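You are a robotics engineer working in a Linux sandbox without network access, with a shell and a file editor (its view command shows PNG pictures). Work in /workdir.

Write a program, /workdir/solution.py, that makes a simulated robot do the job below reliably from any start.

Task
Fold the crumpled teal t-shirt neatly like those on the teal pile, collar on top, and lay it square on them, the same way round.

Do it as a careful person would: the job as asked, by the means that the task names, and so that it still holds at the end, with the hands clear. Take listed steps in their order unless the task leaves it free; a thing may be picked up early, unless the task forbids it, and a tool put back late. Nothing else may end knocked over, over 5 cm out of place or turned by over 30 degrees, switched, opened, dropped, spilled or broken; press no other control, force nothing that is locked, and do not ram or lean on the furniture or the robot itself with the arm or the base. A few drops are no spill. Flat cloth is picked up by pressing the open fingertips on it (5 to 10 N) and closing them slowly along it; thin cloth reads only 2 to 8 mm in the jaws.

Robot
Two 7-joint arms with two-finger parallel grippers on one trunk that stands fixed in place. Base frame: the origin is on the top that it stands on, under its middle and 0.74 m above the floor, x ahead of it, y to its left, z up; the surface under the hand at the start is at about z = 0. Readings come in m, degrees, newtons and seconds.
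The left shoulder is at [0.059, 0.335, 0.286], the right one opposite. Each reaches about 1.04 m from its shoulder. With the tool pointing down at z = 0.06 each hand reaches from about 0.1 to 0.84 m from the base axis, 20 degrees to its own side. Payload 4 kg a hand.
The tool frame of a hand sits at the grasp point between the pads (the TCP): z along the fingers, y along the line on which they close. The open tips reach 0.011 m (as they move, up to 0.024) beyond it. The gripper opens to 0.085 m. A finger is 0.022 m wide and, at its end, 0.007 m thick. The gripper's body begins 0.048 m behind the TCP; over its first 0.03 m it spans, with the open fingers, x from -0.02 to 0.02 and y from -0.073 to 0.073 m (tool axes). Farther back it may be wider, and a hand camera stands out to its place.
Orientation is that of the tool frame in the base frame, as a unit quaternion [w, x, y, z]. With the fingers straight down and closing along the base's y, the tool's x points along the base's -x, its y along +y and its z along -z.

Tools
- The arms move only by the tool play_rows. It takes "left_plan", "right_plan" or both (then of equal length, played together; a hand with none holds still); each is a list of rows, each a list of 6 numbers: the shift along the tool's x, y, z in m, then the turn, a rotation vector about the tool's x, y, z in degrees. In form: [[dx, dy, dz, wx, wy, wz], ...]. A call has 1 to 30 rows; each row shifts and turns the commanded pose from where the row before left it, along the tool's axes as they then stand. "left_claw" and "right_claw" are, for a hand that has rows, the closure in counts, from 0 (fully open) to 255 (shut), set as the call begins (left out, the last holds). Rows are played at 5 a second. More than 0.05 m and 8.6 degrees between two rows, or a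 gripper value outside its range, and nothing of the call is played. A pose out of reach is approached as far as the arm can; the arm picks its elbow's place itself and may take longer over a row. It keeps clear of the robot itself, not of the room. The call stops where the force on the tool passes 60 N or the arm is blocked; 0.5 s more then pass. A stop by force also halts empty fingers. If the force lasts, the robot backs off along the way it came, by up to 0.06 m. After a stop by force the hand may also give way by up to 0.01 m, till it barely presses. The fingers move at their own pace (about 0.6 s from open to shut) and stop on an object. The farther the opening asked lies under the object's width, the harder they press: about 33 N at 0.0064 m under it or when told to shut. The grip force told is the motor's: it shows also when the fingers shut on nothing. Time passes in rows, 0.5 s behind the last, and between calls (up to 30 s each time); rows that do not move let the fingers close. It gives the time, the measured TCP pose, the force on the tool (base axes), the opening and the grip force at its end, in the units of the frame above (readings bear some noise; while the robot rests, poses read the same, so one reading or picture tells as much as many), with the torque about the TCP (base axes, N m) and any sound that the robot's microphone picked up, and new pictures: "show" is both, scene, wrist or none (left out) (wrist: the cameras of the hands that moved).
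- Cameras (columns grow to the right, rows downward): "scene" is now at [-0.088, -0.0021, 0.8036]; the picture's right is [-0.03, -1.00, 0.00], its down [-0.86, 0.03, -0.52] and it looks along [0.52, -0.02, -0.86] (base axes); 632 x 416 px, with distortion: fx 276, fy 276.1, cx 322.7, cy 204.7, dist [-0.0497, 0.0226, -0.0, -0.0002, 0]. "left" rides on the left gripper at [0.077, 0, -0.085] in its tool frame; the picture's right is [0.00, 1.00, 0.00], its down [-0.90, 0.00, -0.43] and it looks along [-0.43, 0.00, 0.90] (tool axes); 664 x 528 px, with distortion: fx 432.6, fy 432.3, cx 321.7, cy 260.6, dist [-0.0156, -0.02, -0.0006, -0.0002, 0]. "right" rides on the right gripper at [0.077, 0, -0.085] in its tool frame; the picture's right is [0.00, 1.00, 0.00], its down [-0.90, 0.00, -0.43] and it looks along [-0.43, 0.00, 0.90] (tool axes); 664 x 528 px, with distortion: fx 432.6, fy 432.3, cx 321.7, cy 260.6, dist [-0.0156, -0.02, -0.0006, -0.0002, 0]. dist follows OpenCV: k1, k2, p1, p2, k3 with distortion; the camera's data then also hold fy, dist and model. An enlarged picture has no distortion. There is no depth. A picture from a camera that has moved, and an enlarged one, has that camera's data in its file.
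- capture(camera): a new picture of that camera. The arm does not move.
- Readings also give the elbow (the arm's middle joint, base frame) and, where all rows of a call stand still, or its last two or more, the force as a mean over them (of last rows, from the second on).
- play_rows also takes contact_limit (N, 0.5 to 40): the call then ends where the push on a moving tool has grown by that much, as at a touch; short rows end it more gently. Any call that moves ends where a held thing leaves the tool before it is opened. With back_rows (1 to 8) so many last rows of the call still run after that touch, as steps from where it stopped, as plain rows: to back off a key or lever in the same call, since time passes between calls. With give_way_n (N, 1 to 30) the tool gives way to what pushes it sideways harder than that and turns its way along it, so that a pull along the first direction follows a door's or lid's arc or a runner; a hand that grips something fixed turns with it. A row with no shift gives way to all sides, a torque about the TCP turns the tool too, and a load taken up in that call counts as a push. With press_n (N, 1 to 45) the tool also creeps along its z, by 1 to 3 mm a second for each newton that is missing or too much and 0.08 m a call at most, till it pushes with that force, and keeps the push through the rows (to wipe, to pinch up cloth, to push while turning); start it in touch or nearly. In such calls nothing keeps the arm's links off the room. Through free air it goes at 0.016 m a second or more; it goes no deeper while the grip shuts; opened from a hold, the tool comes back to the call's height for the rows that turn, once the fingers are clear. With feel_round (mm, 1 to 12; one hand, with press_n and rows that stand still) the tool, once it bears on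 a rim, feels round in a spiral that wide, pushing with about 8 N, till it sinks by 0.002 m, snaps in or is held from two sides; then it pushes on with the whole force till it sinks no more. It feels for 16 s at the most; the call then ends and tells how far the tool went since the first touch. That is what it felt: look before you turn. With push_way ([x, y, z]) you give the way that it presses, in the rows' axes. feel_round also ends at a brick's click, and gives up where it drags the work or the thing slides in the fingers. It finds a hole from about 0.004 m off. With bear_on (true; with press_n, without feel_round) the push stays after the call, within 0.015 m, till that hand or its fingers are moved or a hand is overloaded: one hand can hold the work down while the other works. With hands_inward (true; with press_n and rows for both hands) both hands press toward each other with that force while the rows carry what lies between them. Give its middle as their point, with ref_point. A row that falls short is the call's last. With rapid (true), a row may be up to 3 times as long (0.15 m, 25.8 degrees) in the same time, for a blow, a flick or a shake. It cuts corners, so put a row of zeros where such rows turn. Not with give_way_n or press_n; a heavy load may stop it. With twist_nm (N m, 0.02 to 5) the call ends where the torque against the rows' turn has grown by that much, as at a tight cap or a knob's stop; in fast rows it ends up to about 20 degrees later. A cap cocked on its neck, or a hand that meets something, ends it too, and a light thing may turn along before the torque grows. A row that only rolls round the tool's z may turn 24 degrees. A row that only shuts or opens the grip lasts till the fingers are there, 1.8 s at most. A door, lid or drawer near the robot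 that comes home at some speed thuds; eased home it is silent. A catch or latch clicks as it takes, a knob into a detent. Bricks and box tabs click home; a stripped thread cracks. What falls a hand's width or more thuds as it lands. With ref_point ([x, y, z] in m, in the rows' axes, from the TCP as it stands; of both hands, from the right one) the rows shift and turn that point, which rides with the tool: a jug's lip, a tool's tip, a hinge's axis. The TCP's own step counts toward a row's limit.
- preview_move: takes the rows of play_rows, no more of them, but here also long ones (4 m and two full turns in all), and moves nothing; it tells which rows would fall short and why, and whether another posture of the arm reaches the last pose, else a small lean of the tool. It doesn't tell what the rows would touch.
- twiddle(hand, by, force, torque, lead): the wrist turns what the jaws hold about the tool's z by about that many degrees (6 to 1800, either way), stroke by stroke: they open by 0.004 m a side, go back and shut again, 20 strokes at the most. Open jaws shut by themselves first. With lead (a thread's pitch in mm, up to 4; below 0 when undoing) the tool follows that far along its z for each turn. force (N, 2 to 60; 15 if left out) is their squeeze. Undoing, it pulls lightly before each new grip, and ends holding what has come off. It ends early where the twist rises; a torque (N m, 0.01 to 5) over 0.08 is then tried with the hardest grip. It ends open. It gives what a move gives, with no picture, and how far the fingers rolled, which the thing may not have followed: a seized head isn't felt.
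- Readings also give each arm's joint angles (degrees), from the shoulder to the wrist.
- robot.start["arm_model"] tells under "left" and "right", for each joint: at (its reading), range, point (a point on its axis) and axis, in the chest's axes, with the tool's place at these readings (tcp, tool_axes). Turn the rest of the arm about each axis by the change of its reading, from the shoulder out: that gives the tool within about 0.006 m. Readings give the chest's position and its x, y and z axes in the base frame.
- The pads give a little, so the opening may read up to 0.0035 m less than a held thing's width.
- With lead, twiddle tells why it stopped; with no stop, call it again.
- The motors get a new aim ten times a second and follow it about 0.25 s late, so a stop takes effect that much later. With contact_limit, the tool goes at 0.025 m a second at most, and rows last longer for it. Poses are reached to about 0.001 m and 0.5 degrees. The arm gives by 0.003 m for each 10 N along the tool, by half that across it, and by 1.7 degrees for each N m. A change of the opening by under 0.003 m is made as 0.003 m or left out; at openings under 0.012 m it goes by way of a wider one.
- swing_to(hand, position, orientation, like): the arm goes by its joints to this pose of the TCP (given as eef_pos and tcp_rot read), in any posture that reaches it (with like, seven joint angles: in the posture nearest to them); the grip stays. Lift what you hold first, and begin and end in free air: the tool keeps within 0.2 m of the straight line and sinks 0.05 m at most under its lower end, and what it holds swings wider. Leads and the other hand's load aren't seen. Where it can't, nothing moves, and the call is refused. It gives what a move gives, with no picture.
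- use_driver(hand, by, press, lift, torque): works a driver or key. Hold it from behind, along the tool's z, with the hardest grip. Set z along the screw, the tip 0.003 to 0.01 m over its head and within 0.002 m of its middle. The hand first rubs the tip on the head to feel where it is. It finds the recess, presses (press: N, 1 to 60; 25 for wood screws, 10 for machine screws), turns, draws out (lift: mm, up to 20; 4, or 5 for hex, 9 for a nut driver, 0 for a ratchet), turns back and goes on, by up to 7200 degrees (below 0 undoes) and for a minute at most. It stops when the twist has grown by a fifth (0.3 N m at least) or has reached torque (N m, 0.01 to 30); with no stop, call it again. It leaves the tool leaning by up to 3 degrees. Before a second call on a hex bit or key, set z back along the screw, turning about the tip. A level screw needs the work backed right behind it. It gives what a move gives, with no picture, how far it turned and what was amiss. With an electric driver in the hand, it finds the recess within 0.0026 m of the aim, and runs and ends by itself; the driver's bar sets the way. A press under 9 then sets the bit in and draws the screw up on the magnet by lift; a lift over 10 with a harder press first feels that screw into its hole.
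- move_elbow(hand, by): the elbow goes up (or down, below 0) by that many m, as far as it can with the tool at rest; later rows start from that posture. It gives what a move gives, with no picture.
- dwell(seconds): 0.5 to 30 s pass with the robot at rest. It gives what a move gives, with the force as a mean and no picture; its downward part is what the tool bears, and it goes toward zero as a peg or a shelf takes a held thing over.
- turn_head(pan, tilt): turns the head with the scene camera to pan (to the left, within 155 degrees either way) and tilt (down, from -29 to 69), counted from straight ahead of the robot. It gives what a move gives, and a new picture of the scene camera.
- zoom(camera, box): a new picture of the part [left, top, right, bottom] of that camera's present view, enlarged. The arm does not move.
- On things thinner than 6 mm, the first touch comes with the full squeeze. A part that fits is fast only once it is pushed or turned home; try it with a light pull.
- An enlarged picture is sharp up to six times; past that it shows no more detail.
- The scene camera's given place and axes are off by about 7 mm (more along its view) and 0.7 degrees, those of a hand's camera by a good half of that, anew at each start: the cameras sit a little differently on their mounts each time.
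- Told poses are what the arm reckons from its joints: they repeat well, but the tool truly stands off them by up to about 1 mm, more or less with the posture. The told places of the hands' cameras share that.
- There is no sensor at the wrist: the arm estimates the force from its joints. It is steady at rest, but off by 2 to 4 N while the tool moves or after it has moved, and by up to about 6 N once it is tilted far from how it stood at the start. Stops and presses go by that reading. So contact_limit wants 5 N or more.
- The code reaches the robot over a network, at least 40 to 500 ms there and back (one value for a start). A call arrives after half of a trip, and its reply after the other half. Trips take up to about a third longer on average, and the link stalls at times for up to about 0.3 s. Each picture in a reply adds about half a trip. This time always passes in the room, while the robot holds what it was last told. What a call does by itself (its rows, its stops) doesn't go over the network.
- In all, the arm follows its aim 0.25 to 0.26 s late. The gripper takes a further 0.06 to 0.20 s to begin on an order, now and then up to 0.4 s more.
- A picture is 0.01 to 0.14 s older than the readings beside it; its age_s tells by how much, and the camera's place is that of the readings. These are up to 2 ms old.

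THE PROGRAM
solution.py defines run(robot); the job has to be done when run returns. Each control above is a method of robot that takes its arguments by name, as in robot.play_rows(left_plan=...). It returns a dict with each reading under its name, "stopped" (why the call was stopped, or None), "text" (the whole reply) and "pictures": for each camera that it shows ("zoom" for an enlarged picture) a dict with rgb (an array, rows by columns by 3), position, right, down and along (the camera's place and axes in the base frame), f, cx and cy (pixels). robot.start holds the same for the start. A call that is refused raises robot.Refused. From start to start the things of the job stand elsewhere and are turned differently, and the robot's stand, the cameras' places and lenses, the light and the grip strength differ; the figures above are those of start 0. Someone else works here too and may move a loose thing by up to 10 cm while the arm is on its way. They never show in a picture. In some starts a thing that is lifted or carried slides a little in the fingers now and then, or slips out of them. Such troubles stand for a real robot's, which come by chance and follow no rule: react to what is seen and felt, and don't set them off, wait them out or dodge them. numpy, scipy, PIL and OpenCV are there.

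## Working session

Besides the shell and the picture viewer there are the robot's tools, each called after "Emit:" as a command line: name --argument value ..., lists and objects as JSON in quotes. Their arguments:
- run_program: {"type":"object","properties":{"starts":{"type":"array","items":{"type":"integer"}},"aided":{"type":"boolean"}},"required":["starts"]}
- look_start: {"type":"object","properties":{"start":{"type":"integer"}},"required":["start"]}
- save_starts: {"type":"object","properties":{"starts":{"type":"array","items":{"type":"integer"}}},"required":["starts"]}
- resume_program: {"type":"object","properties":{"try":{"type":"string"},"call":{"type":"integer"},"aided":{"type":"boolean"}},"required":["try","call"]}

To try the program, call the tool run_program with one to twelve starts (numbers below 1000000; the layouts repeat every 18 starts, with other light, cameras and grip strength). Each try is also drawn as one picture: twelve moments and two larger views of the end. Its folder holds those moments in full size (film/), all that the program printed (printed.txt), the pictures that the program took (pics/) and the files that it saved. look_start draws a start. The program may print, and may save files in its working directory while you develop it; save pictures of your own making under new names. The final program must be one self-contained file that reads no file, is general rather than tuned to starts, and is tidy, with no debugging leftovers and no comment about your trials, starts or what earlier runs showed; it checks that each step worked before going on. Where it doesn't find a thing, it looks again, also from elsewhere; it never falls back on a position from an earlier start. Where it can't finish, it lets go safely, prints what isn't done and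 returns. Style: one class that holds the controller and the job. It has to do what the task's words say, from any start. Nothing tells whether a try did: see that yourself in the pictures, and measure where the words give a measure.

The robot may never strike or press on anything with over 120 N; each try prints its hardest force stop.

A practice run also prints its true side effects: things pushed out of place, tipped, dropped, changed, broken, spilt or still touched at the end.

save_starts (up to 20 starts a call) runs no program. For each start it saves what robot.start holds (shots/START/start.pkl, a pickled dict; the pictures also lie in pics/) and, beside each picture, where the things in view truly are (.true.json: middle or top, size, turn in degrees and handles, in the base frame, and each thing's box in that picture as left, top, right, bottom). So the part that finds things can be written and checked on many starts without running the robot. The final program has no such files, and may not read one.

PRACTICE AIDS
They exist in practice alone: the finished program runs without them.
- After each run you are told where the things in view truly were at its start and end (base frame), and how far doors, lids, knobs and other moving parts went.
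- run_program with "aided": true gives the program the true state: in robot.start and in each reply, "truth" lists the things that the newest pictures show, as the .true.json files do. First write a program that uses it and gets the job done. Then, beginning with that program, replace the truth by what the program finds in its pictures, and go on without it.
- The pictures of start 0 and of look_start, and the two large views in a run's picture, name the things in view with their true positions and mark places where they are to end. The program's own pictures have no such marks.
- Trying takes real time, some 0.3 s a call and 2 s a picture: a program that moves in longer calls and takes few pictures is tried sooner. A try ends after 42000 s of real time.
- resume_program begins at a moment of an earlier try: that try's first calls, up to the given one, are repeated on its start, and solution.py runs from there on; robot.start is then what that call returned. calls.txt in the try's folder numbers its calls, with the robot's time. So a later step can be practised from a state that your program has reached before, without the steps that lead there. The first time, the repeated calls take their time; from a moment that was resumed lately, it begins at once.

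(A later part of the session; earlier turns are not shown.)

View /workdir/pics/m0.png

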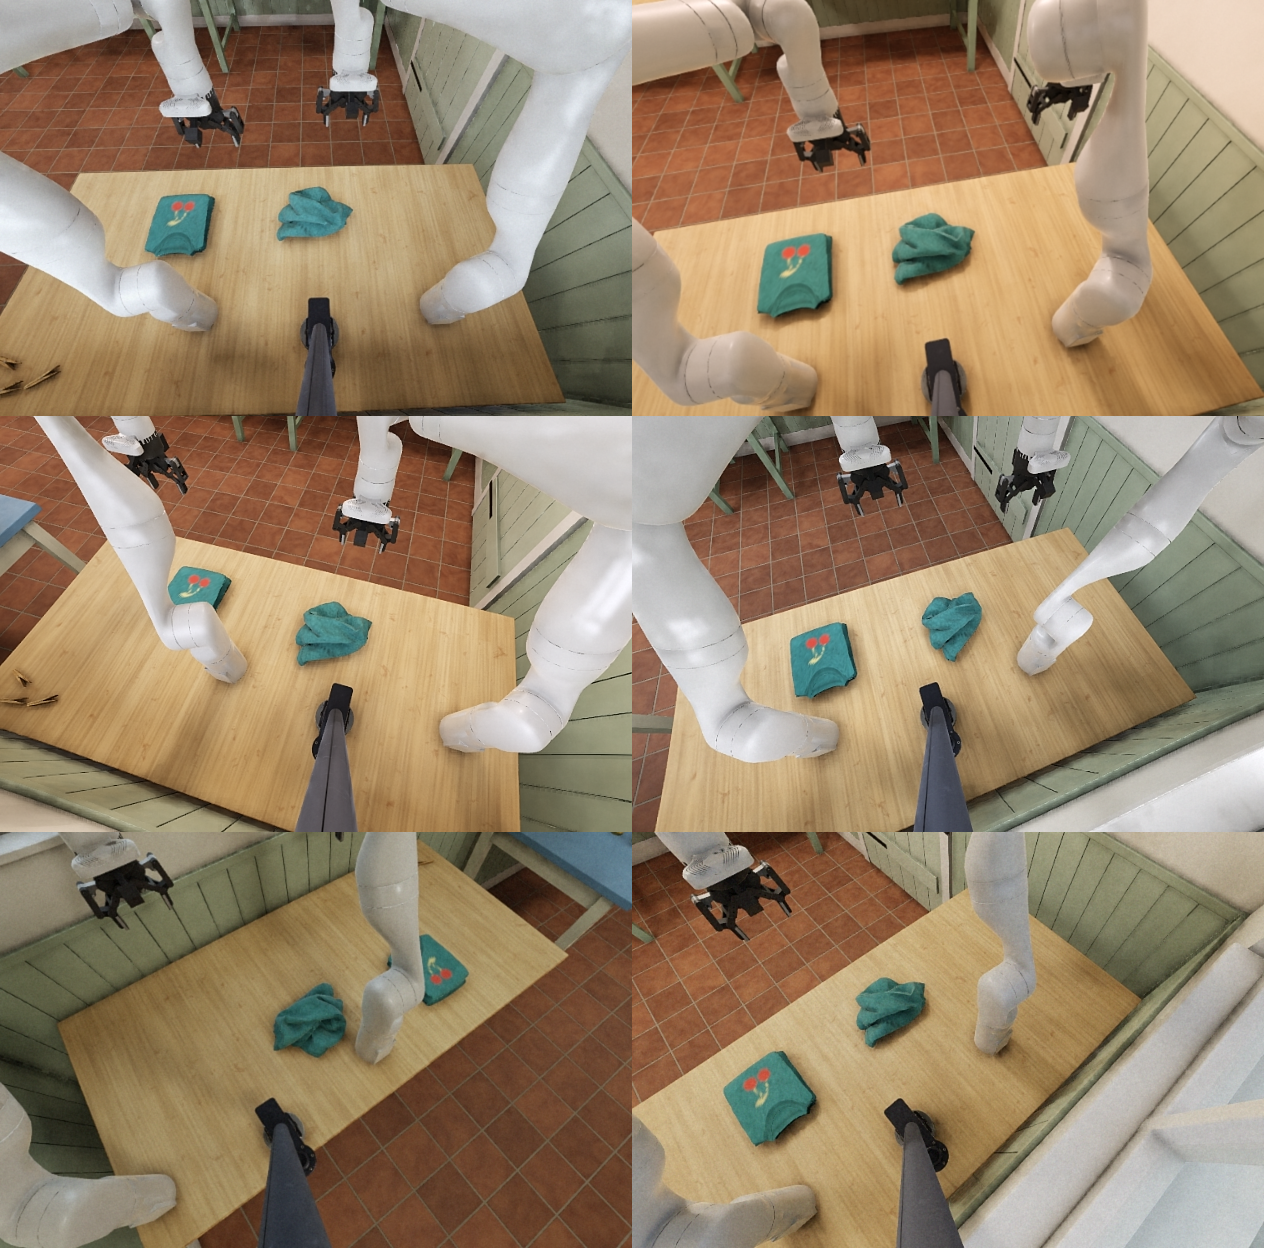

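View /workdir/pics/m1.png

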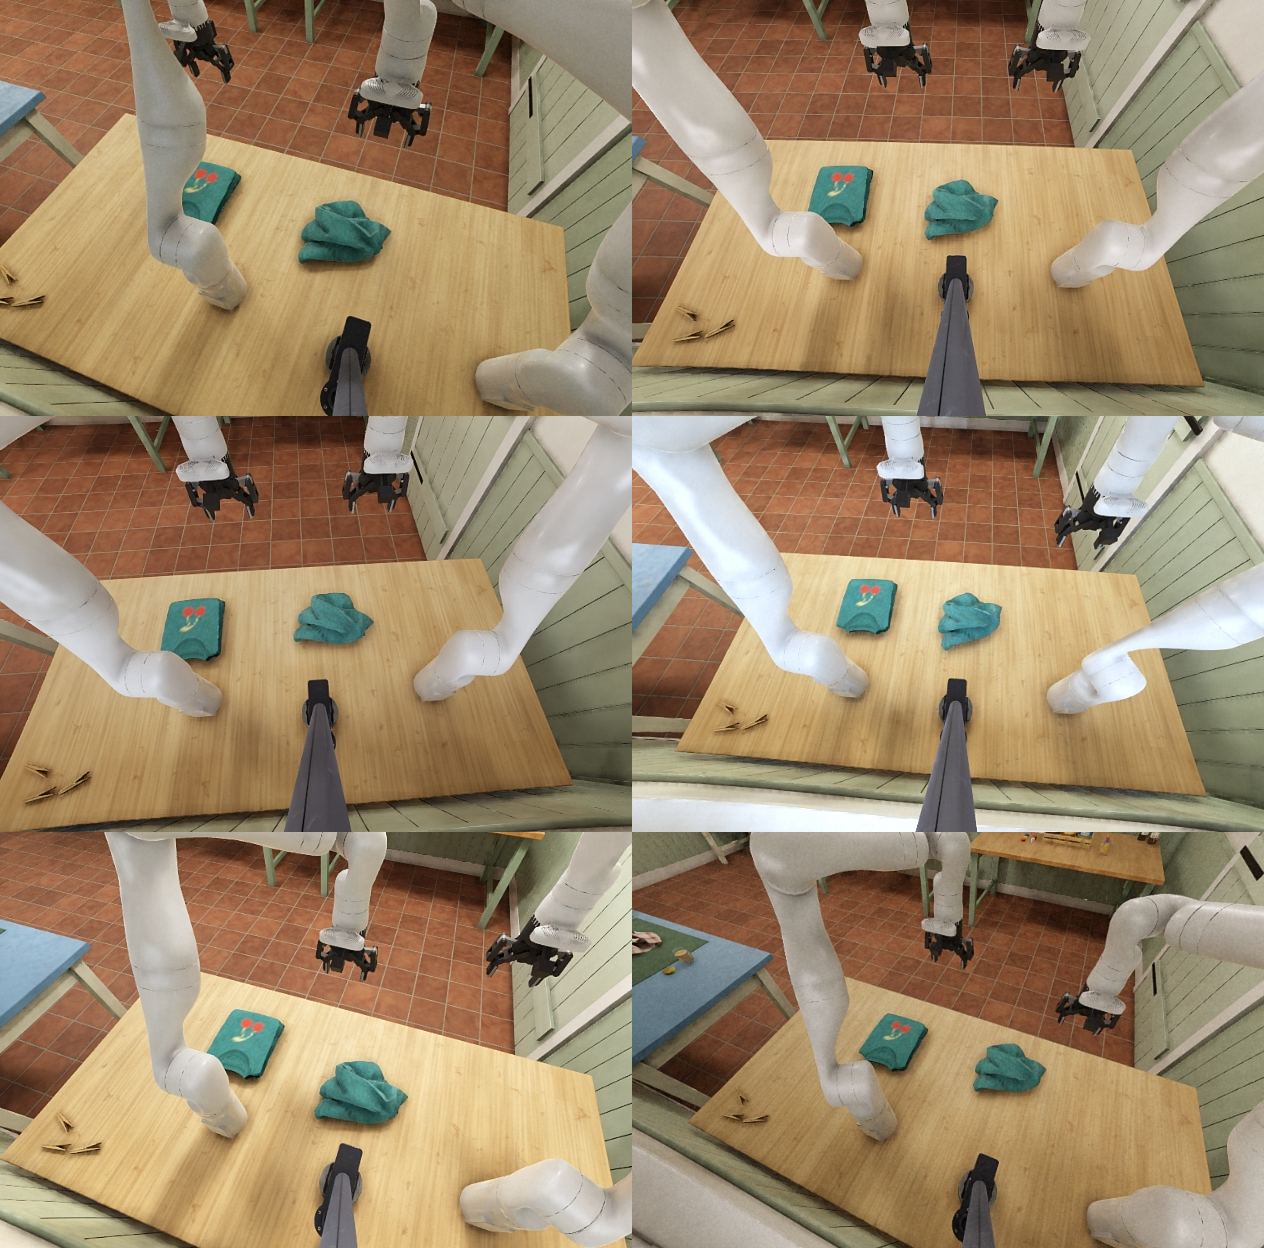

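View /workdir/pics/m2.png

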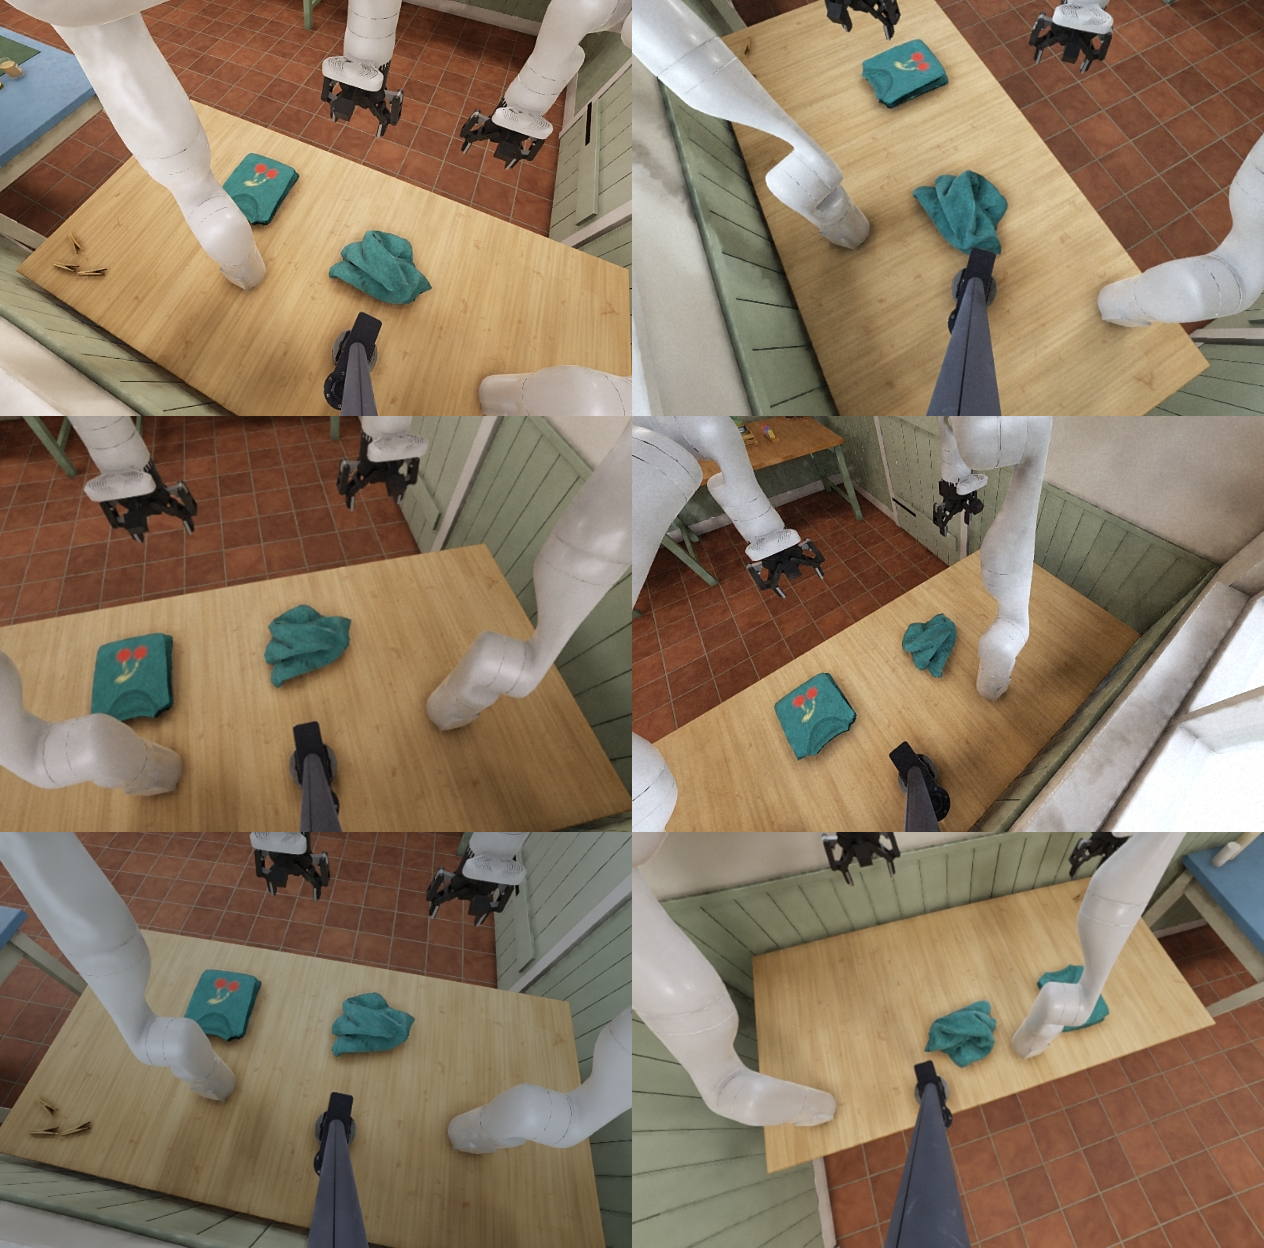

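```bash
mkdir -p /workdir/dev && cd /workdir/dev && cat > lib.py <<'EOF'
import time, pickle, json
import numpy as np, cv2
from scipy.spatial.transform import Rotation as Rot, Slerp
np.set_printoptions(precision=4, suppress=True, linewidth=200)
HANDS=('left','right')
def q2R(q): return Rot.from_quat([q[1],q[2],q[3],q[0]]).as_matrix()
def R2q(R):
    q=Rot.from_matrix(R).as_quat(); return [float(q[3]),float(q[0]),float(q[1]),float(q[2])]
def down(yaw=0,tilt=0,tdir=0):
    """fingers down; yaw about z; tilt: fingers lean toward direction tdir"""
    R=Rot.from_euler('z',yaw,degrees=True).as_matrix()@np.diag([-1.,1,-1])
    a=np.radians(tdir)
    return Rot.from_rotvec(np.radians(tilt)*np.array([np.sin(a),-np.cos(a),0])).as_matrix()@R
class B:
    def __init__(s,robot):
        s.r=robot; s.last=robot.start; s.n=0; s.t0=time.time()
    def pos(s,h): return np.array(s.last[h+'_eef_pos'],float)
    def rot(s,h): return q2R(s.last[h+'_tcp_rot'])
    def up(s,r,tag=''):
        if 'left_eef_pos' in r: s.last=r
        l=s.last
        print(f"[{tag}] t={l['t']} stop={r.get('stopped')} ",*[f"{h[0]}: {np.array(l[h+'_eef_pos'])} F{np.array(l[h+'_wrist_force'])} o={l[h+'_opening']} g={l[h+'_grasp_force']}" for h in HANDS])
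        return r
    def rows(s,poses):
        out=[]
        for (p0,R0),(p1,R1) in zip(poses[:-1],poses[1:]):
            out.append([float(v) for v in np.r_[R0.T@(p1-p0),np.degrees(Rot.from_matrix(R0.T@R1).as_rotvec())]])
        return out
    def path(s,left=None,right=None,step=0.045,turn=8,hold=0,tag='',**kw):
        """left/right: lists of (p,R) waypoints (same length)"""
        W={h:w for h,w in (('left',left),('right',right)) if w is not None}
        P={h:[(s.pos(h),s.rot(h))] for h in W}
        for k in range(len(next(iter(W.values())))):
            n=1;T={}
            for h in W:
                p0,R0=P[h][-1]; p1,R1=W[h][k]
                p1=p0 if p1 is None else np.array(p1,float); R1=R0 if R1 is None else R1
                rv=Rot.from_matrix(R0.T@R1).as_rotvec(); T[h]=(p0,R0,p1,rv)
                n=max(n,int(np.ceil(np.linalg.norm(p1-p0)/step-1e-6)),int(np.ceil(np.degrees(np.linalg.norm(rv))/turn-1e-6)))
            for h in W:
                p0,R0,p1,rv=T[h]
                for i in range(1,n+1): P[h].append((p0+(p1-p0)*i/n,R0@Rot.from_rotvec(rv*i/n).as_matrix()))
        rows={h:s.rows(P[h])+[[0.]*6]*hold for h in W}
        N=len(next(iter(rows.values())))
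        for a in range(0,N,30):
            k=dict(kw)
            if a+30<N: k.pop('show',None)
            r=s.up(s.r.play_rows(**{h+'_plan':rows[h][a:a+30] for h in W},**k),tag)
            if r['stopped']: break
        return r
    def go(s,left=None,right=None,**kw):
        return s.path(None if left is None else [left],None if right is None else [right],**kw)
    def still(s,hands,n=3,tag='',**kw):
        return s.up(s.r.play_rows(**{h+'_plan':[[0.]*6]*n for h in hands},**kw),tag)
    def claw(s,hands,v,n=3,**kw):
        return s.still(hands,n,tag=f'claw{v}',**{h+'_claw':v for h in hands},**kw)
    def cap(s,c):
        r=s.r.capture(camera=c)
        if 'truth' in r: print('truth',[t for t in (r['truth']['things'] if isinstance(r['truth'],dict) else r['truth']) if t['name']=='teal t-shirt'])
        return r['pictures'][c]
EOF
cat > e1.py <<'EOF'
def run(robot):
    b=B(robot)
    r=b.go(left=([0.36,0.44,0.22],down(0,25,180)),right=([0.39,0.02,0.22],down(0,25,180)),show='both')
    print(r['text']); print(r.keys()); print(r.get('truth'))
    b.go(left=([0.36,0.44,0.3],down(0)),right=([0.36,0.02,0.10],down(0)))
    r=b.go(right=([0.36,0.02,0.0],down(0)),contact_limit=6,step=0.01,show='wrist'); print(r['text'])
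    r=b.still(['right'],8,press_n=7,right_claw=255); print(r['text'])
    r=b.go(right=([0.36,0.0,0.6],down(0)),show='both');print(r['text']);print(r.get('truth'))
EOF
cat > mk.sh <<'EOF'
#!/bin/bash
cd /workdir/dev; cat lib.py "$@" > ../solution.py; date
EOF
chmod +x mk.sh; ./mk.sh e1.py
```

```text
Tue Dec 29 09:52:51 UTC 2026
```

Emit:
run_program --starts '[0]' --aided true

```text
start 0: the program ran to its end; ended at 15 s after 5 calls; force stops 0; side effects: child tee is still touched; picture: runs/002_start0/film.png
truly, at the start (base frame, m): teal t-shirt middle [0.361, 0.02, 0.026], its own corners (two of the hem, then the upper outer ends) [[0.344, 0.029, 0.001], [0.37, -0.033, 0.001], [0.387, -0.071, 0.005], [0.305, 0.101, 0.001]], the middle of its top edge [0.346, -0.094, 0.001], 23% lying open; folded teal t-shirt middle [0.332, 0.443, 0.031], turned 91.0 degrees; folded teal t-shirt middle [0.334, 0.44, 0.01], turned 89.0 degrees
truly, at the end (base frame, m): teal t-shirt middle [0.362, 0.009, 0.467], its own corners (two of the hem, then the upper outer ends) [[0.343, 0.008, 0.47], [0.369, 0.009, 0.412], [0.397, -0.025, 0.418], [0.314, 0.033, 0.41]], the middle of its top edge [0.346, -0.059, 0.396], 15% lying open; folded teal t-shirt middle [0.332, 0.443, 0.031], turned 91.0 degrees; folded teal t-shirt middle [0.334, 0.44, 0.01], turned 89.0 degrees
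an force: [0.24, -0.26, -1.55]
left_wrist_torque: [0.19, -0.12, -0.18]
left_opening: 0.0852
left_grasp_force: 0.1
left_joint angles: [-86.3, 19.9, -85.8, 103.3, 20.8, 76.4, 175.5]
left_elbow: [0.058, 0.4678, 0.6841]
right_eef_pos: [0.3597, 0.0201, 0.0402]
right_tcp_rot: [0.003, 0.0, 1.0, 0.0]
right_wrist_force: [0.3, -0.1, 6.5]
right_mean force: [0.1, -0.32, 7.84]
right_wrist_torque: [0.0, 0.18, 0.31]
right_opening: 0.0196
right_grasp_force: 31.4
right_joint angles: [40.4, 42.0, -13.8, 102.8, 16.0, 36.9, 116.4]
right_elbow: [0.277, -0.1529, 0.5999]
right joints allow a turn about the tool's z of: [360.0, -100.0]
chest position: [-0.0, 0.0001, 0.2858]
chest axes: [[1.0, 0.0, 0.0001], [0.0, 1.0, 0.0], [-0.0001, 0.0, 1.0]]
head pan, tilt: [-1.7, 59.0]
[] t=15.2 stop=None  l: [0.3605 0.4396 0.3006] F[ 0.2 -0.3 -1.6] o=0.0852 g=0.0 r: [0.3625 0.0036 0.5046] F[1.9 1.8 0.1] o=0.0192 g=29.5
t: 15.2
left_eef_pos: [0.3605, 0.4396, 0.3006]
left_tcp_rot: [-0.003, 0.0, 1.0, 0.003]
left_wrist_force: [0.2, -0.3, -1.6]
left_wrist_torque: [0.21, -0.12, -0.18]
left_opening: 0.0852
left_grasp_force: 0.0
left_joint angles: [-86.3, 19.9, -85.8, 103.3, 20.8, 76.4, 175.5]
left_elbow: [0.058, 0.4678, 0.6841]
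right_eef_pos: [0.3625, 0.0036, 0.5046]
right_tcp_rot: [-0.003, -0.002, 1.0, 0.0]
right_wrist_force: [1.9, 1.8, 0.1]
right_wrist_torque: [-0.19, 0.32, 0.21]
right_opening: 0.0192
right_grasp_force: 29.5
right_joint angles: [43.4, 24.5, -9.4, 38.3, 4.1, 117.6, 130.1]
right_elbow: [0.1899, -0.214, 0.6689]
right hand out of reach, approached as far as the arm can: row 11 (row 11: joint 6 at its end (1 is at the shoulder); short by 0.007 m and 0.0 degrees)
right joints allow a turn about the tool's z of: [310.0, -50.0]
chest position: [-0.0, 0.0001, 0.2858]
chest axes: [[1.0, 0.0, 0.0], [0.0, 1.0, 0.0], [0.0, 0.0, 1.0]]
head pan, tilt: [-1.7, 59.0]
[{'name': 'teal t-shirt', 'centre': [0.362, 0.009, 0.466], 'corners': [[0.299, 0.069, 0.409], [0.306, -0.048, 0.438], [0.471, -0.024, 0.435], [0.452, 0.039, 0.465]], 'top_z': 0.521, 'own_corners': [[0.343, 0.008, 0.469], [0.37, 0.01, 0.411], [0.397, -0.023, 0.417], [0.314, 0.031, 0.409]], 'lies_open': 0.15, 'neck': [0.345, -0.055, 0.394]}, {'name': 'folded teal t-shirt', 'centre': [0.332, 0.443, 0.031], 'size': [0.189, 0.229, 0.021], 'yaw': 91.0, 'tilt': 0, 'foot_top_z': [0.021, 0.042]}, {'name': 'folded teal t-shirt', 'centre': [0.334, 0.44, 0.01], 'size': [0.189, 0.229, 0.021], 'yaw': 89.0, 'tilt': 0, 'foot_top_z': [-0.002, 0.022]}]
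```

```bash
cd /workdir/runs/002_start0; ls -R . | head -50; cat calls.txt; cat printed.txt | cut -c1-400
```

```text
.:
calls.txt
film
film.png
pics
printed.txt
solution.py

./film:
00_0s.png
01_0s.png
02_2s.png
03_2s.png
04_2s.png
05_8s.png
06_8s.png
07_15s.png
08_15s.png
09_15s.png
10_15s.png
11_15s.png

./pics:
000_left.json
000_left.png
000_right.json
000_right.png
000_scene.json
000_scene.png
001_left.json
001_left.png
001_right.json
001_right.png
001_scene.json
001_scene.png
003_right.json
003_right.png
006_right.json
006_right.png
006_scene.json
006_scene.png
1 2.0 s play_rows
2 3.9 s play_rows
3 7.9 s play_rows
4 11.9 s play_rows
5 15.2 s play_rows
[] t=2.0 stop=None  l: [0.3596 0.4404 0.2201] F[ 1.4 -0.5  0.6] o=0.0852 g=0.1 r: [0.3893 0.0209 0.2201] F[1.  1.2 0.5] o=0.0852 g=0.1
t: 2.0
left_eef_pos: [0.3596, 0.4404, 0.2201]
left_tcp_rot: [-0.215, 0.001, 0.977, 0.0]
left_wrist_force: [1.4, -0.5, 0.6]
left_wrist_torque: [0.08, 0.15, -0.15]
left_opening: 0.0852
left_grasp_force: 0.1
left_joint angles: [-40.6, 30.5, -39.2, 96.1, 19.3, 86.0, 175.4]
left_elbow: [0.215, 0.472, 0.6501]
right_eef_pos: [0.3893, 0.0209, 0.2201]
right_tcp_rot: [-0.216, -0.001, 0.976, 0.001]
right_wrist_force: [1.0, 1.2, 0.5]
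right_wrist_torque: [-0.08, -0.03, 0.46]
right_opening: 0.0852
right_grasp_force: 0.1
right_joint angles: [26.1, 44.0, -22.9, 66.0, -1.9, 90.3, 134.8]
right_elbow: [0.3231, -0.2069, 0.5899]
left joints allow a turn about the tool's z of: [40.0, -360.0]
right joints allow a turn about the tool's z of: [350.0, -80.0]
chest position: [-0.0, 0.0001, 0.2858]
chest axes: [[1.0, 0.0001, 0.0], [-0.0001, 1.0, 0.0], [0.0, 0.0, 1.0]]
head pan, tilt: [-1.7, 59.0]
dict_keys(['stopped', 'text', 't', 'left_eef_pos', 'left_tcp_rot', 'left_wrist_force', 'left_wrist_torque', 'left_opening', 'left_grasp_force', 'left_joint angles', 'left_elbow', 'right_eef_pos', 'right_tcp_rot', 'right_wrist_force', 'right_wrist_torque', 'right_opening', 'right_grasp_force', 'right_joint angles', 'right_elbow', "left joints allow a turn about the tool's z of", "right joints allow
[{'name': 'teal t-shirt', 'centre': [0.361, 0.02, 0.026], 'corners': [[0.433, 0.09, 0.031], [0.275, 0.123, 0.007], [0.313, -0.084, 0.008], [0.467, -0.03, 0.005]], 'top_z': 0.073, 'own_corners': [[0.344, 0.029, 0.001], [0.37, -0.033, 0.001], [0.387, -0.071, 0.005], [0.305, 0.101, 0.001]], 'lies_open': 0.23, 'neck': [0.346, -0.094, 0.001]}, {'name': 'folded teal t-shirt', 'centre': [0.332, 0.443, 0.
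[] t=3.9 stop=None  l: [0.3605 0.4392 0.3007] F[-0.2 -0.7 -1.4] o=0.0852 g=0.1 r: [0.361  0.0187 0.1   ] F[1.  2.7 0.2] o=0.0852 g=0.1
[] t=7.9 stop=stopped in row 10 (right hand): the force on the tool changed by as much as was asked; the commanded pose now lies on the row's line, as far along as the tool got  l: [0.3604 0.4396 0.3006] F[ 0.3 -0.2 -1.5] o=0.0852 g=0.0 r: [0.3607 0.02   0.0282] F[-0.3  0.2  3.6] o=0.0852 g=0.1
t: 7.9
left_eef_pos: [0.3604, 0.4396, 0.3006]
left_tcp_rot: [-0.003, 0.0, 1.0, 0.003]
left_wrist_force: [0.3, -0.2, -1.5]
left_wrist_torque: [0.19, -0.12, -0.19]
left_opening: 0.0852
left_grasp_force: 0.0
left_joint angles: [-86.3, 19.9, -85.8, 103.3, 20.7, 76.4, 175.5]
left_elbow: [0.058, 0.4678, 0.6841]
right_eef_pos: [0.3607, 0.02, 0.0282]
right_tcp_rot: [-0.001, 0.001, 1.0, -0.001]
right_wrist_force: [-0.3, 0.2, 3.6]
right_wrist_torque: [-0.07, 0.1, 0.16]
right_opening: 0.0852
right_grasp_force: 0.1
right_joint angles: [40.4, 43.5, -13.4, 102.6, 15.9, 35.8, 116.7]
right_elbow: [0.2828, -0.1469, 0.592]
right joints allow a turn about the tool's z of: [360.0, -100.0]
chest position: [-0.0, 0.0001, 0.2858]
chest axes: [[1.0, 0.0, 0.0], [0.0, 1.0, 0.0], [0.0, 0.0, 1.0]]
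head pan, tilt: [-1.7, 59.0]
stopped in row 10 (right hand): the force on the tool changed by as much as was asked; the commanded pose now lies on the row's line, as far along as the tool got
[] t=11.9 stop=None  l: [0.3604 0.4396 0.3006] F[ 0.2 -0.3 -1.5] o=0.0852 g=0.1 r: [0.3597 0.0201 0.0402] F[ 0.3 -0.1  6.5] o=0.0196 g=31.4
t: 11.9
left_eef_pos: [0.3604, 0.4396, 0.3006]
left_tcp_rot: [-0.003, 0.0, 1.0, 0.003]
left_wrist_force: [0.2, -0.3, -1.5]
left_mean force: [0.24, -0.26, -1.55]
left_wrist_torque: [0.19, -0.12, -0.18]
left_opening: 0.0852
left_grasp_force: 0.1
left_joint angles: [-86.3, 19.9, -85.8, 103.3, 20.8, 76.4, 175.5]
left_elbow: [0.058, 0.4678, 0.6841]
right_eef_pos: [0.3597, 0.0201, 0.0402]
right_tcp_rot: [0.003, 0.0, 1.0, 0.0]
right_wrist_force: [0.3, -0.1, 6.5]
right_mean force: [0.1, -0.32, 7.84]
right_wrist_torque: [0.0, 0.18, 0.31]
right_opening: 0.0196
right_grasp_force: 31.4
right_joint angles: [40.4, 42.0, -13.8, 102.8, 16.0, 36.9, 116.4]
right_elbow: [0.277, -0.1529, 0.5999]
right joints allow a turn about the tool's z of: [360.0, -100.0]
chest position: [-0.0, 0.0001, 0.2858]
chest axes: [[1.0, 0.0, 0.0001], [0.0, 1.0, 0.0], [-0.0001, 0.0, 1.0]]
head pan, tilt: [-1.7, 59.0]
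[] t=15.2 stop=None  l: [0.3605 0.4396 0.3006] F[ 0.2 -0.3 -1.6] o=0.0852 g=0.0 r: [0.3625 0.0036 0.5046] F[1.9 1.8 0.1] o=0.0192 g=29.5
t: 15.2
left_eef_pos: [0.3605, 0.4396, 0.3006]
left_tcp_rot: [-0.003, 0.0, 1.0, 0.003]
left_wrist_force: [0.2, -0.3, -1.6]
left_wrist_torque: [0.21, -0.12, -0.18]
left_opening: 0.0852
left_grasp_force: 0.0
left_joint angles: [-86.3, 19.9, -85.8, 103.3, 20.8, 76.4, 175.5]
left_elbow: [0.058, 0.4678, 0.6841]
right_eef_pos: [0.3625, 0.0036, 0.5046]
right_tcp_rot: [-0.003, -0.002, 1.0, 0.0]
right_wrist_force: [1.9, 1.8, 0.1]
right_wrist_torque: [-0.19, 0.32, 0.21]
right_opening: 0.0192
right_grasp_force: 29.5
right_joint angles: [43.4, 24.5, -9.4, 38.3, 4.1, 117.6, 130.1]
right_elbow: [0.1899, -0.214, 0.6689]
right hand out of reach, approached as far as the arm can: row 11 (row 11: joint 6 at its end (1 is at the shoulder); short by 0.007 m and 0.0 degrees)
right joints allow a turn about the tool's z of: [310.0, -50.0]
chest position: [-0.0, 0.0001, 0.2858]
chest axes: [[1.0, 0.0, 0.0], [0.0, 1.0, 0.0], [0.0, 0.0, 1.0]]
head pan, tilt: [-1.7, 59.0]
[{'name': 'teal t-shirt', 'centre': [0.362, 0.009, 0.466], 'corners': [[0.299, 0.069, 0.409], [0.306, -0.048, 0.438], [0.471, -0.024, 0.435], [0.452, 0.039, 0.465]], 'top_z': 0.521, 'own_corners': [[0.343, 0.008, 0.469], [0.37, 0.01, 0.411], [0.397, -0.023, 0.417], [0.314, 0.031, 0.409]], 'lies_open': 0.15, 'neck': [0.345, -0.055, 0.394]}, {'name': 'folded teal t-shirt', 'centre': [0.332, 0.443, 0
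```

View /workdir/runs/002_start0/film.png

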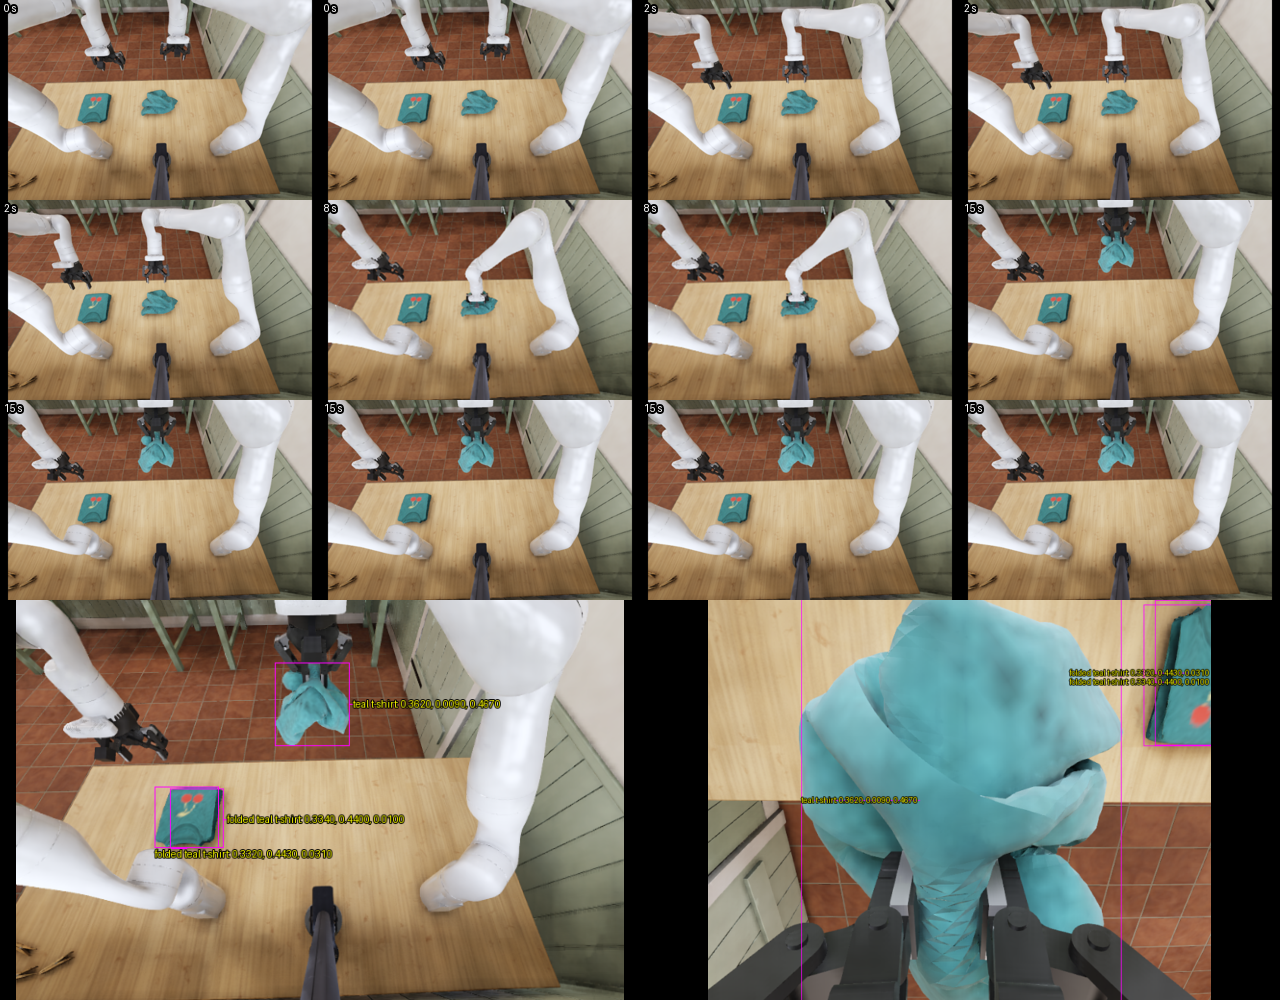

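View /workdir/runs/002_start0/pics/001_left.png

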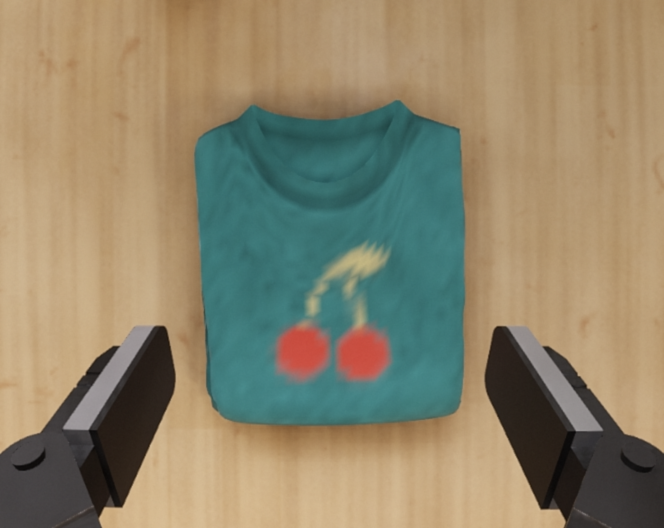

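View /workdir/runs/002_start0/pics/001_right.png

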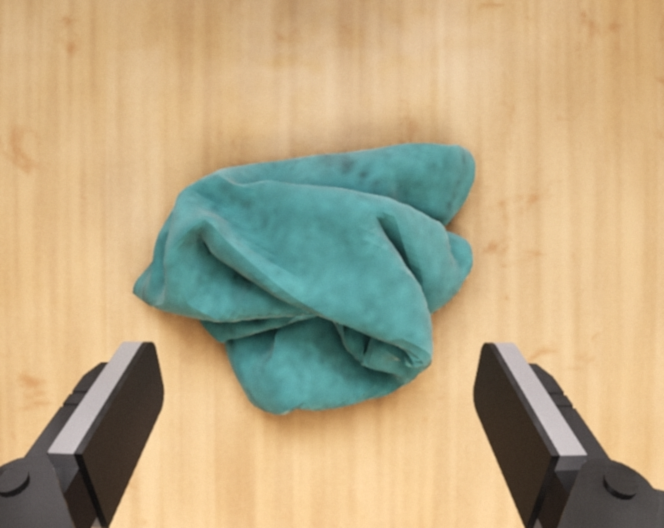

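```bash
cd /workdir/runs/002_start0; ls -l --time-style=full-iso . pics film; grep -n "dict_keys" printed.txt
```

```text
.:
total 1224
-rw-r--r-- 1 agent agent      92 1970-01-01 00:00:00.000000000 +0000 calls.txt
drwxr-xr-x 2 agent agent    4096 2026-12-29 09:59:52.465093757 +0000 film
-rw-r--r-- 1 agent agent 1227804 1970-01-01 00:00:00.000000000 +0000 film.png
drwxr-xr-x 2 agent agent    4096 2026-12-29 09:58:06.188144979 +0000 pics
-rw-r--r-- 1 agent agent    6337 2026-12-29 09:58:06.221098529 +0000 printed.txt
-rw-r--r-- 1 agent agent    3743 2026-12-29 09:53:15.931729532 +0000 solution.py

film:
total 3584
-rw-r--r-- 1 agent agent 306401 1970-01-01 00:00:00.000000000 +0000 00_0s.png
-rw-r--r-- 1 agent agent 306401 1970-01-01 00:00:00.000000000 +0000 01_0s.png
-rw-r--r-- 1 agent agent 308517 1970-01-01 00:00:00.000000000 +0000 02_2s.png
-rw-r--r-- 1 agent agent 308517 1970-01-01 00:00:00.000000000 +0000 03_2s.png
-rw-r--r-- 1 agent agent 308517 1970-01-01 00:00:00.000000000 +0000 04_2s.png
-rw-r--r-- 1 agent agent 282274 1970-01-01 00:00:00.000000000 +0000 05_8s.png
-rw-r--r-- 1 agent agent 282274 1970-01-01 00:00:00.000000000 +0000 06_8s.png
-rw-r--r-- 1 agent agent 308614 1970-01-01 00:00:00.000000000 +0000 07_15s.png
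-rw-r--r-- 1 agent agent 308614 1970-01-01 00:00:00.000000000 +0000 08_15s.png
-rw-r--r-- 1 agent agent 308614 1970-01-01 00:00:00.000000000 +0000 09_15s.png
-rw-r--r-- 1 agent agent 308453 1970-01-01 00:00:00.000000000 +0000 10_15s.png
-rw-r--r-- 1 agent agent 308453 1970-01-01 00:00:00.000000000 +0000 11_15s.png

pics:
total 3560
-rw-r--r-- 1 agent agent    274 1970-01-01 00:00:00.000000000 +0000 000_left.json
-rw-r--r-- 1 agent agent 389389 1970-01-01 00:00:00.000000000 +0000 000_left.png
-rw-r--r-- 1 agent agent    272 1970-01-01 00:00:00.000000000 +0000 000_right.json
-rw-r--r-- 1 agent agent 419481 1970-01-01 00:00:00.000000000 +0000 000_right.png
-rw-r--r-- 1 agent agent    273 1970-01-01 00:00:00.000000000 +0000 000_scene.json
-rw-r--r-- 1 agent agent 391984 1970-01-01 00:00:00.000000000 +0000 000_scene.png
-rw-r--r-- 1 agent agent    267 1970-01-01 00:00:00.000000000 +0000 001_left.json
-rw-r--r-- 1 agent agent 359778 1970-01-01 00:00:00.000000000 +0000 001_left.png
-rw-r--r-- 1 agent agent    266 1970-01-01 00:00:00.000000000 +0000 001_right.json
-rw-r--r-- 1 agent agent 414898 1970-01-01 00:00:00.000000000 +0000 001_right.png
-rw-r--r-- 1 agent agent    275 1970-01-01 00:00:00.000000000 +0000 001_scene.json
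-rw-r--r-- 1 agent agent 395333 1970-01-01 00:00:00.000000000 +0000 001_scene.png
-rw-r--r-- 1 agent agent    276 1970-01-01 00:00:00.000000000 +0000 003_right.json
-rw-r--r-- 1 agent agent 397139 1970-01-01 00:00:00.000000000 +0000 003_right.png
-rw-r--r-- 1 agent agent    274 1970-01-01 00:00:00.000000000 +0000 006_right.json
-rw-r--r-- 1 agent agent 428581 1970-01-01 00:00:00.000000000 +0000 006_right.png
-rw-r--r-- 1 agent agent    273 1970-01-01 00:00:00.000000000 +0000 006_scene.json
-rw-r--r-- 1 agent agent 393766 1970-01-01 00:00:00.000000000 +0000 006_scene.png
24:dict_keys(['stopped', 'text', 't', 'left_eef_pos', 'left_tcp_rot', 'left_wrist_force', 'left_wrist_torque', 'left_opening', 'left_grasp_force', 'left_joint angles', 'left_elbow', 'right_eef_pos', 'right_tcp_rot', 'right_wrist_force', 'right_wrist_torque', 'right_opening', 'right_grasp_force', 'right_joint angles', 'right_elbow', "left joints allow a turn about the tool's z of", "right joints allow a turn about the tool's z of", 'chest position', 'chest axes', 'head pan, tilt', 'truth', 'pictures'])
```

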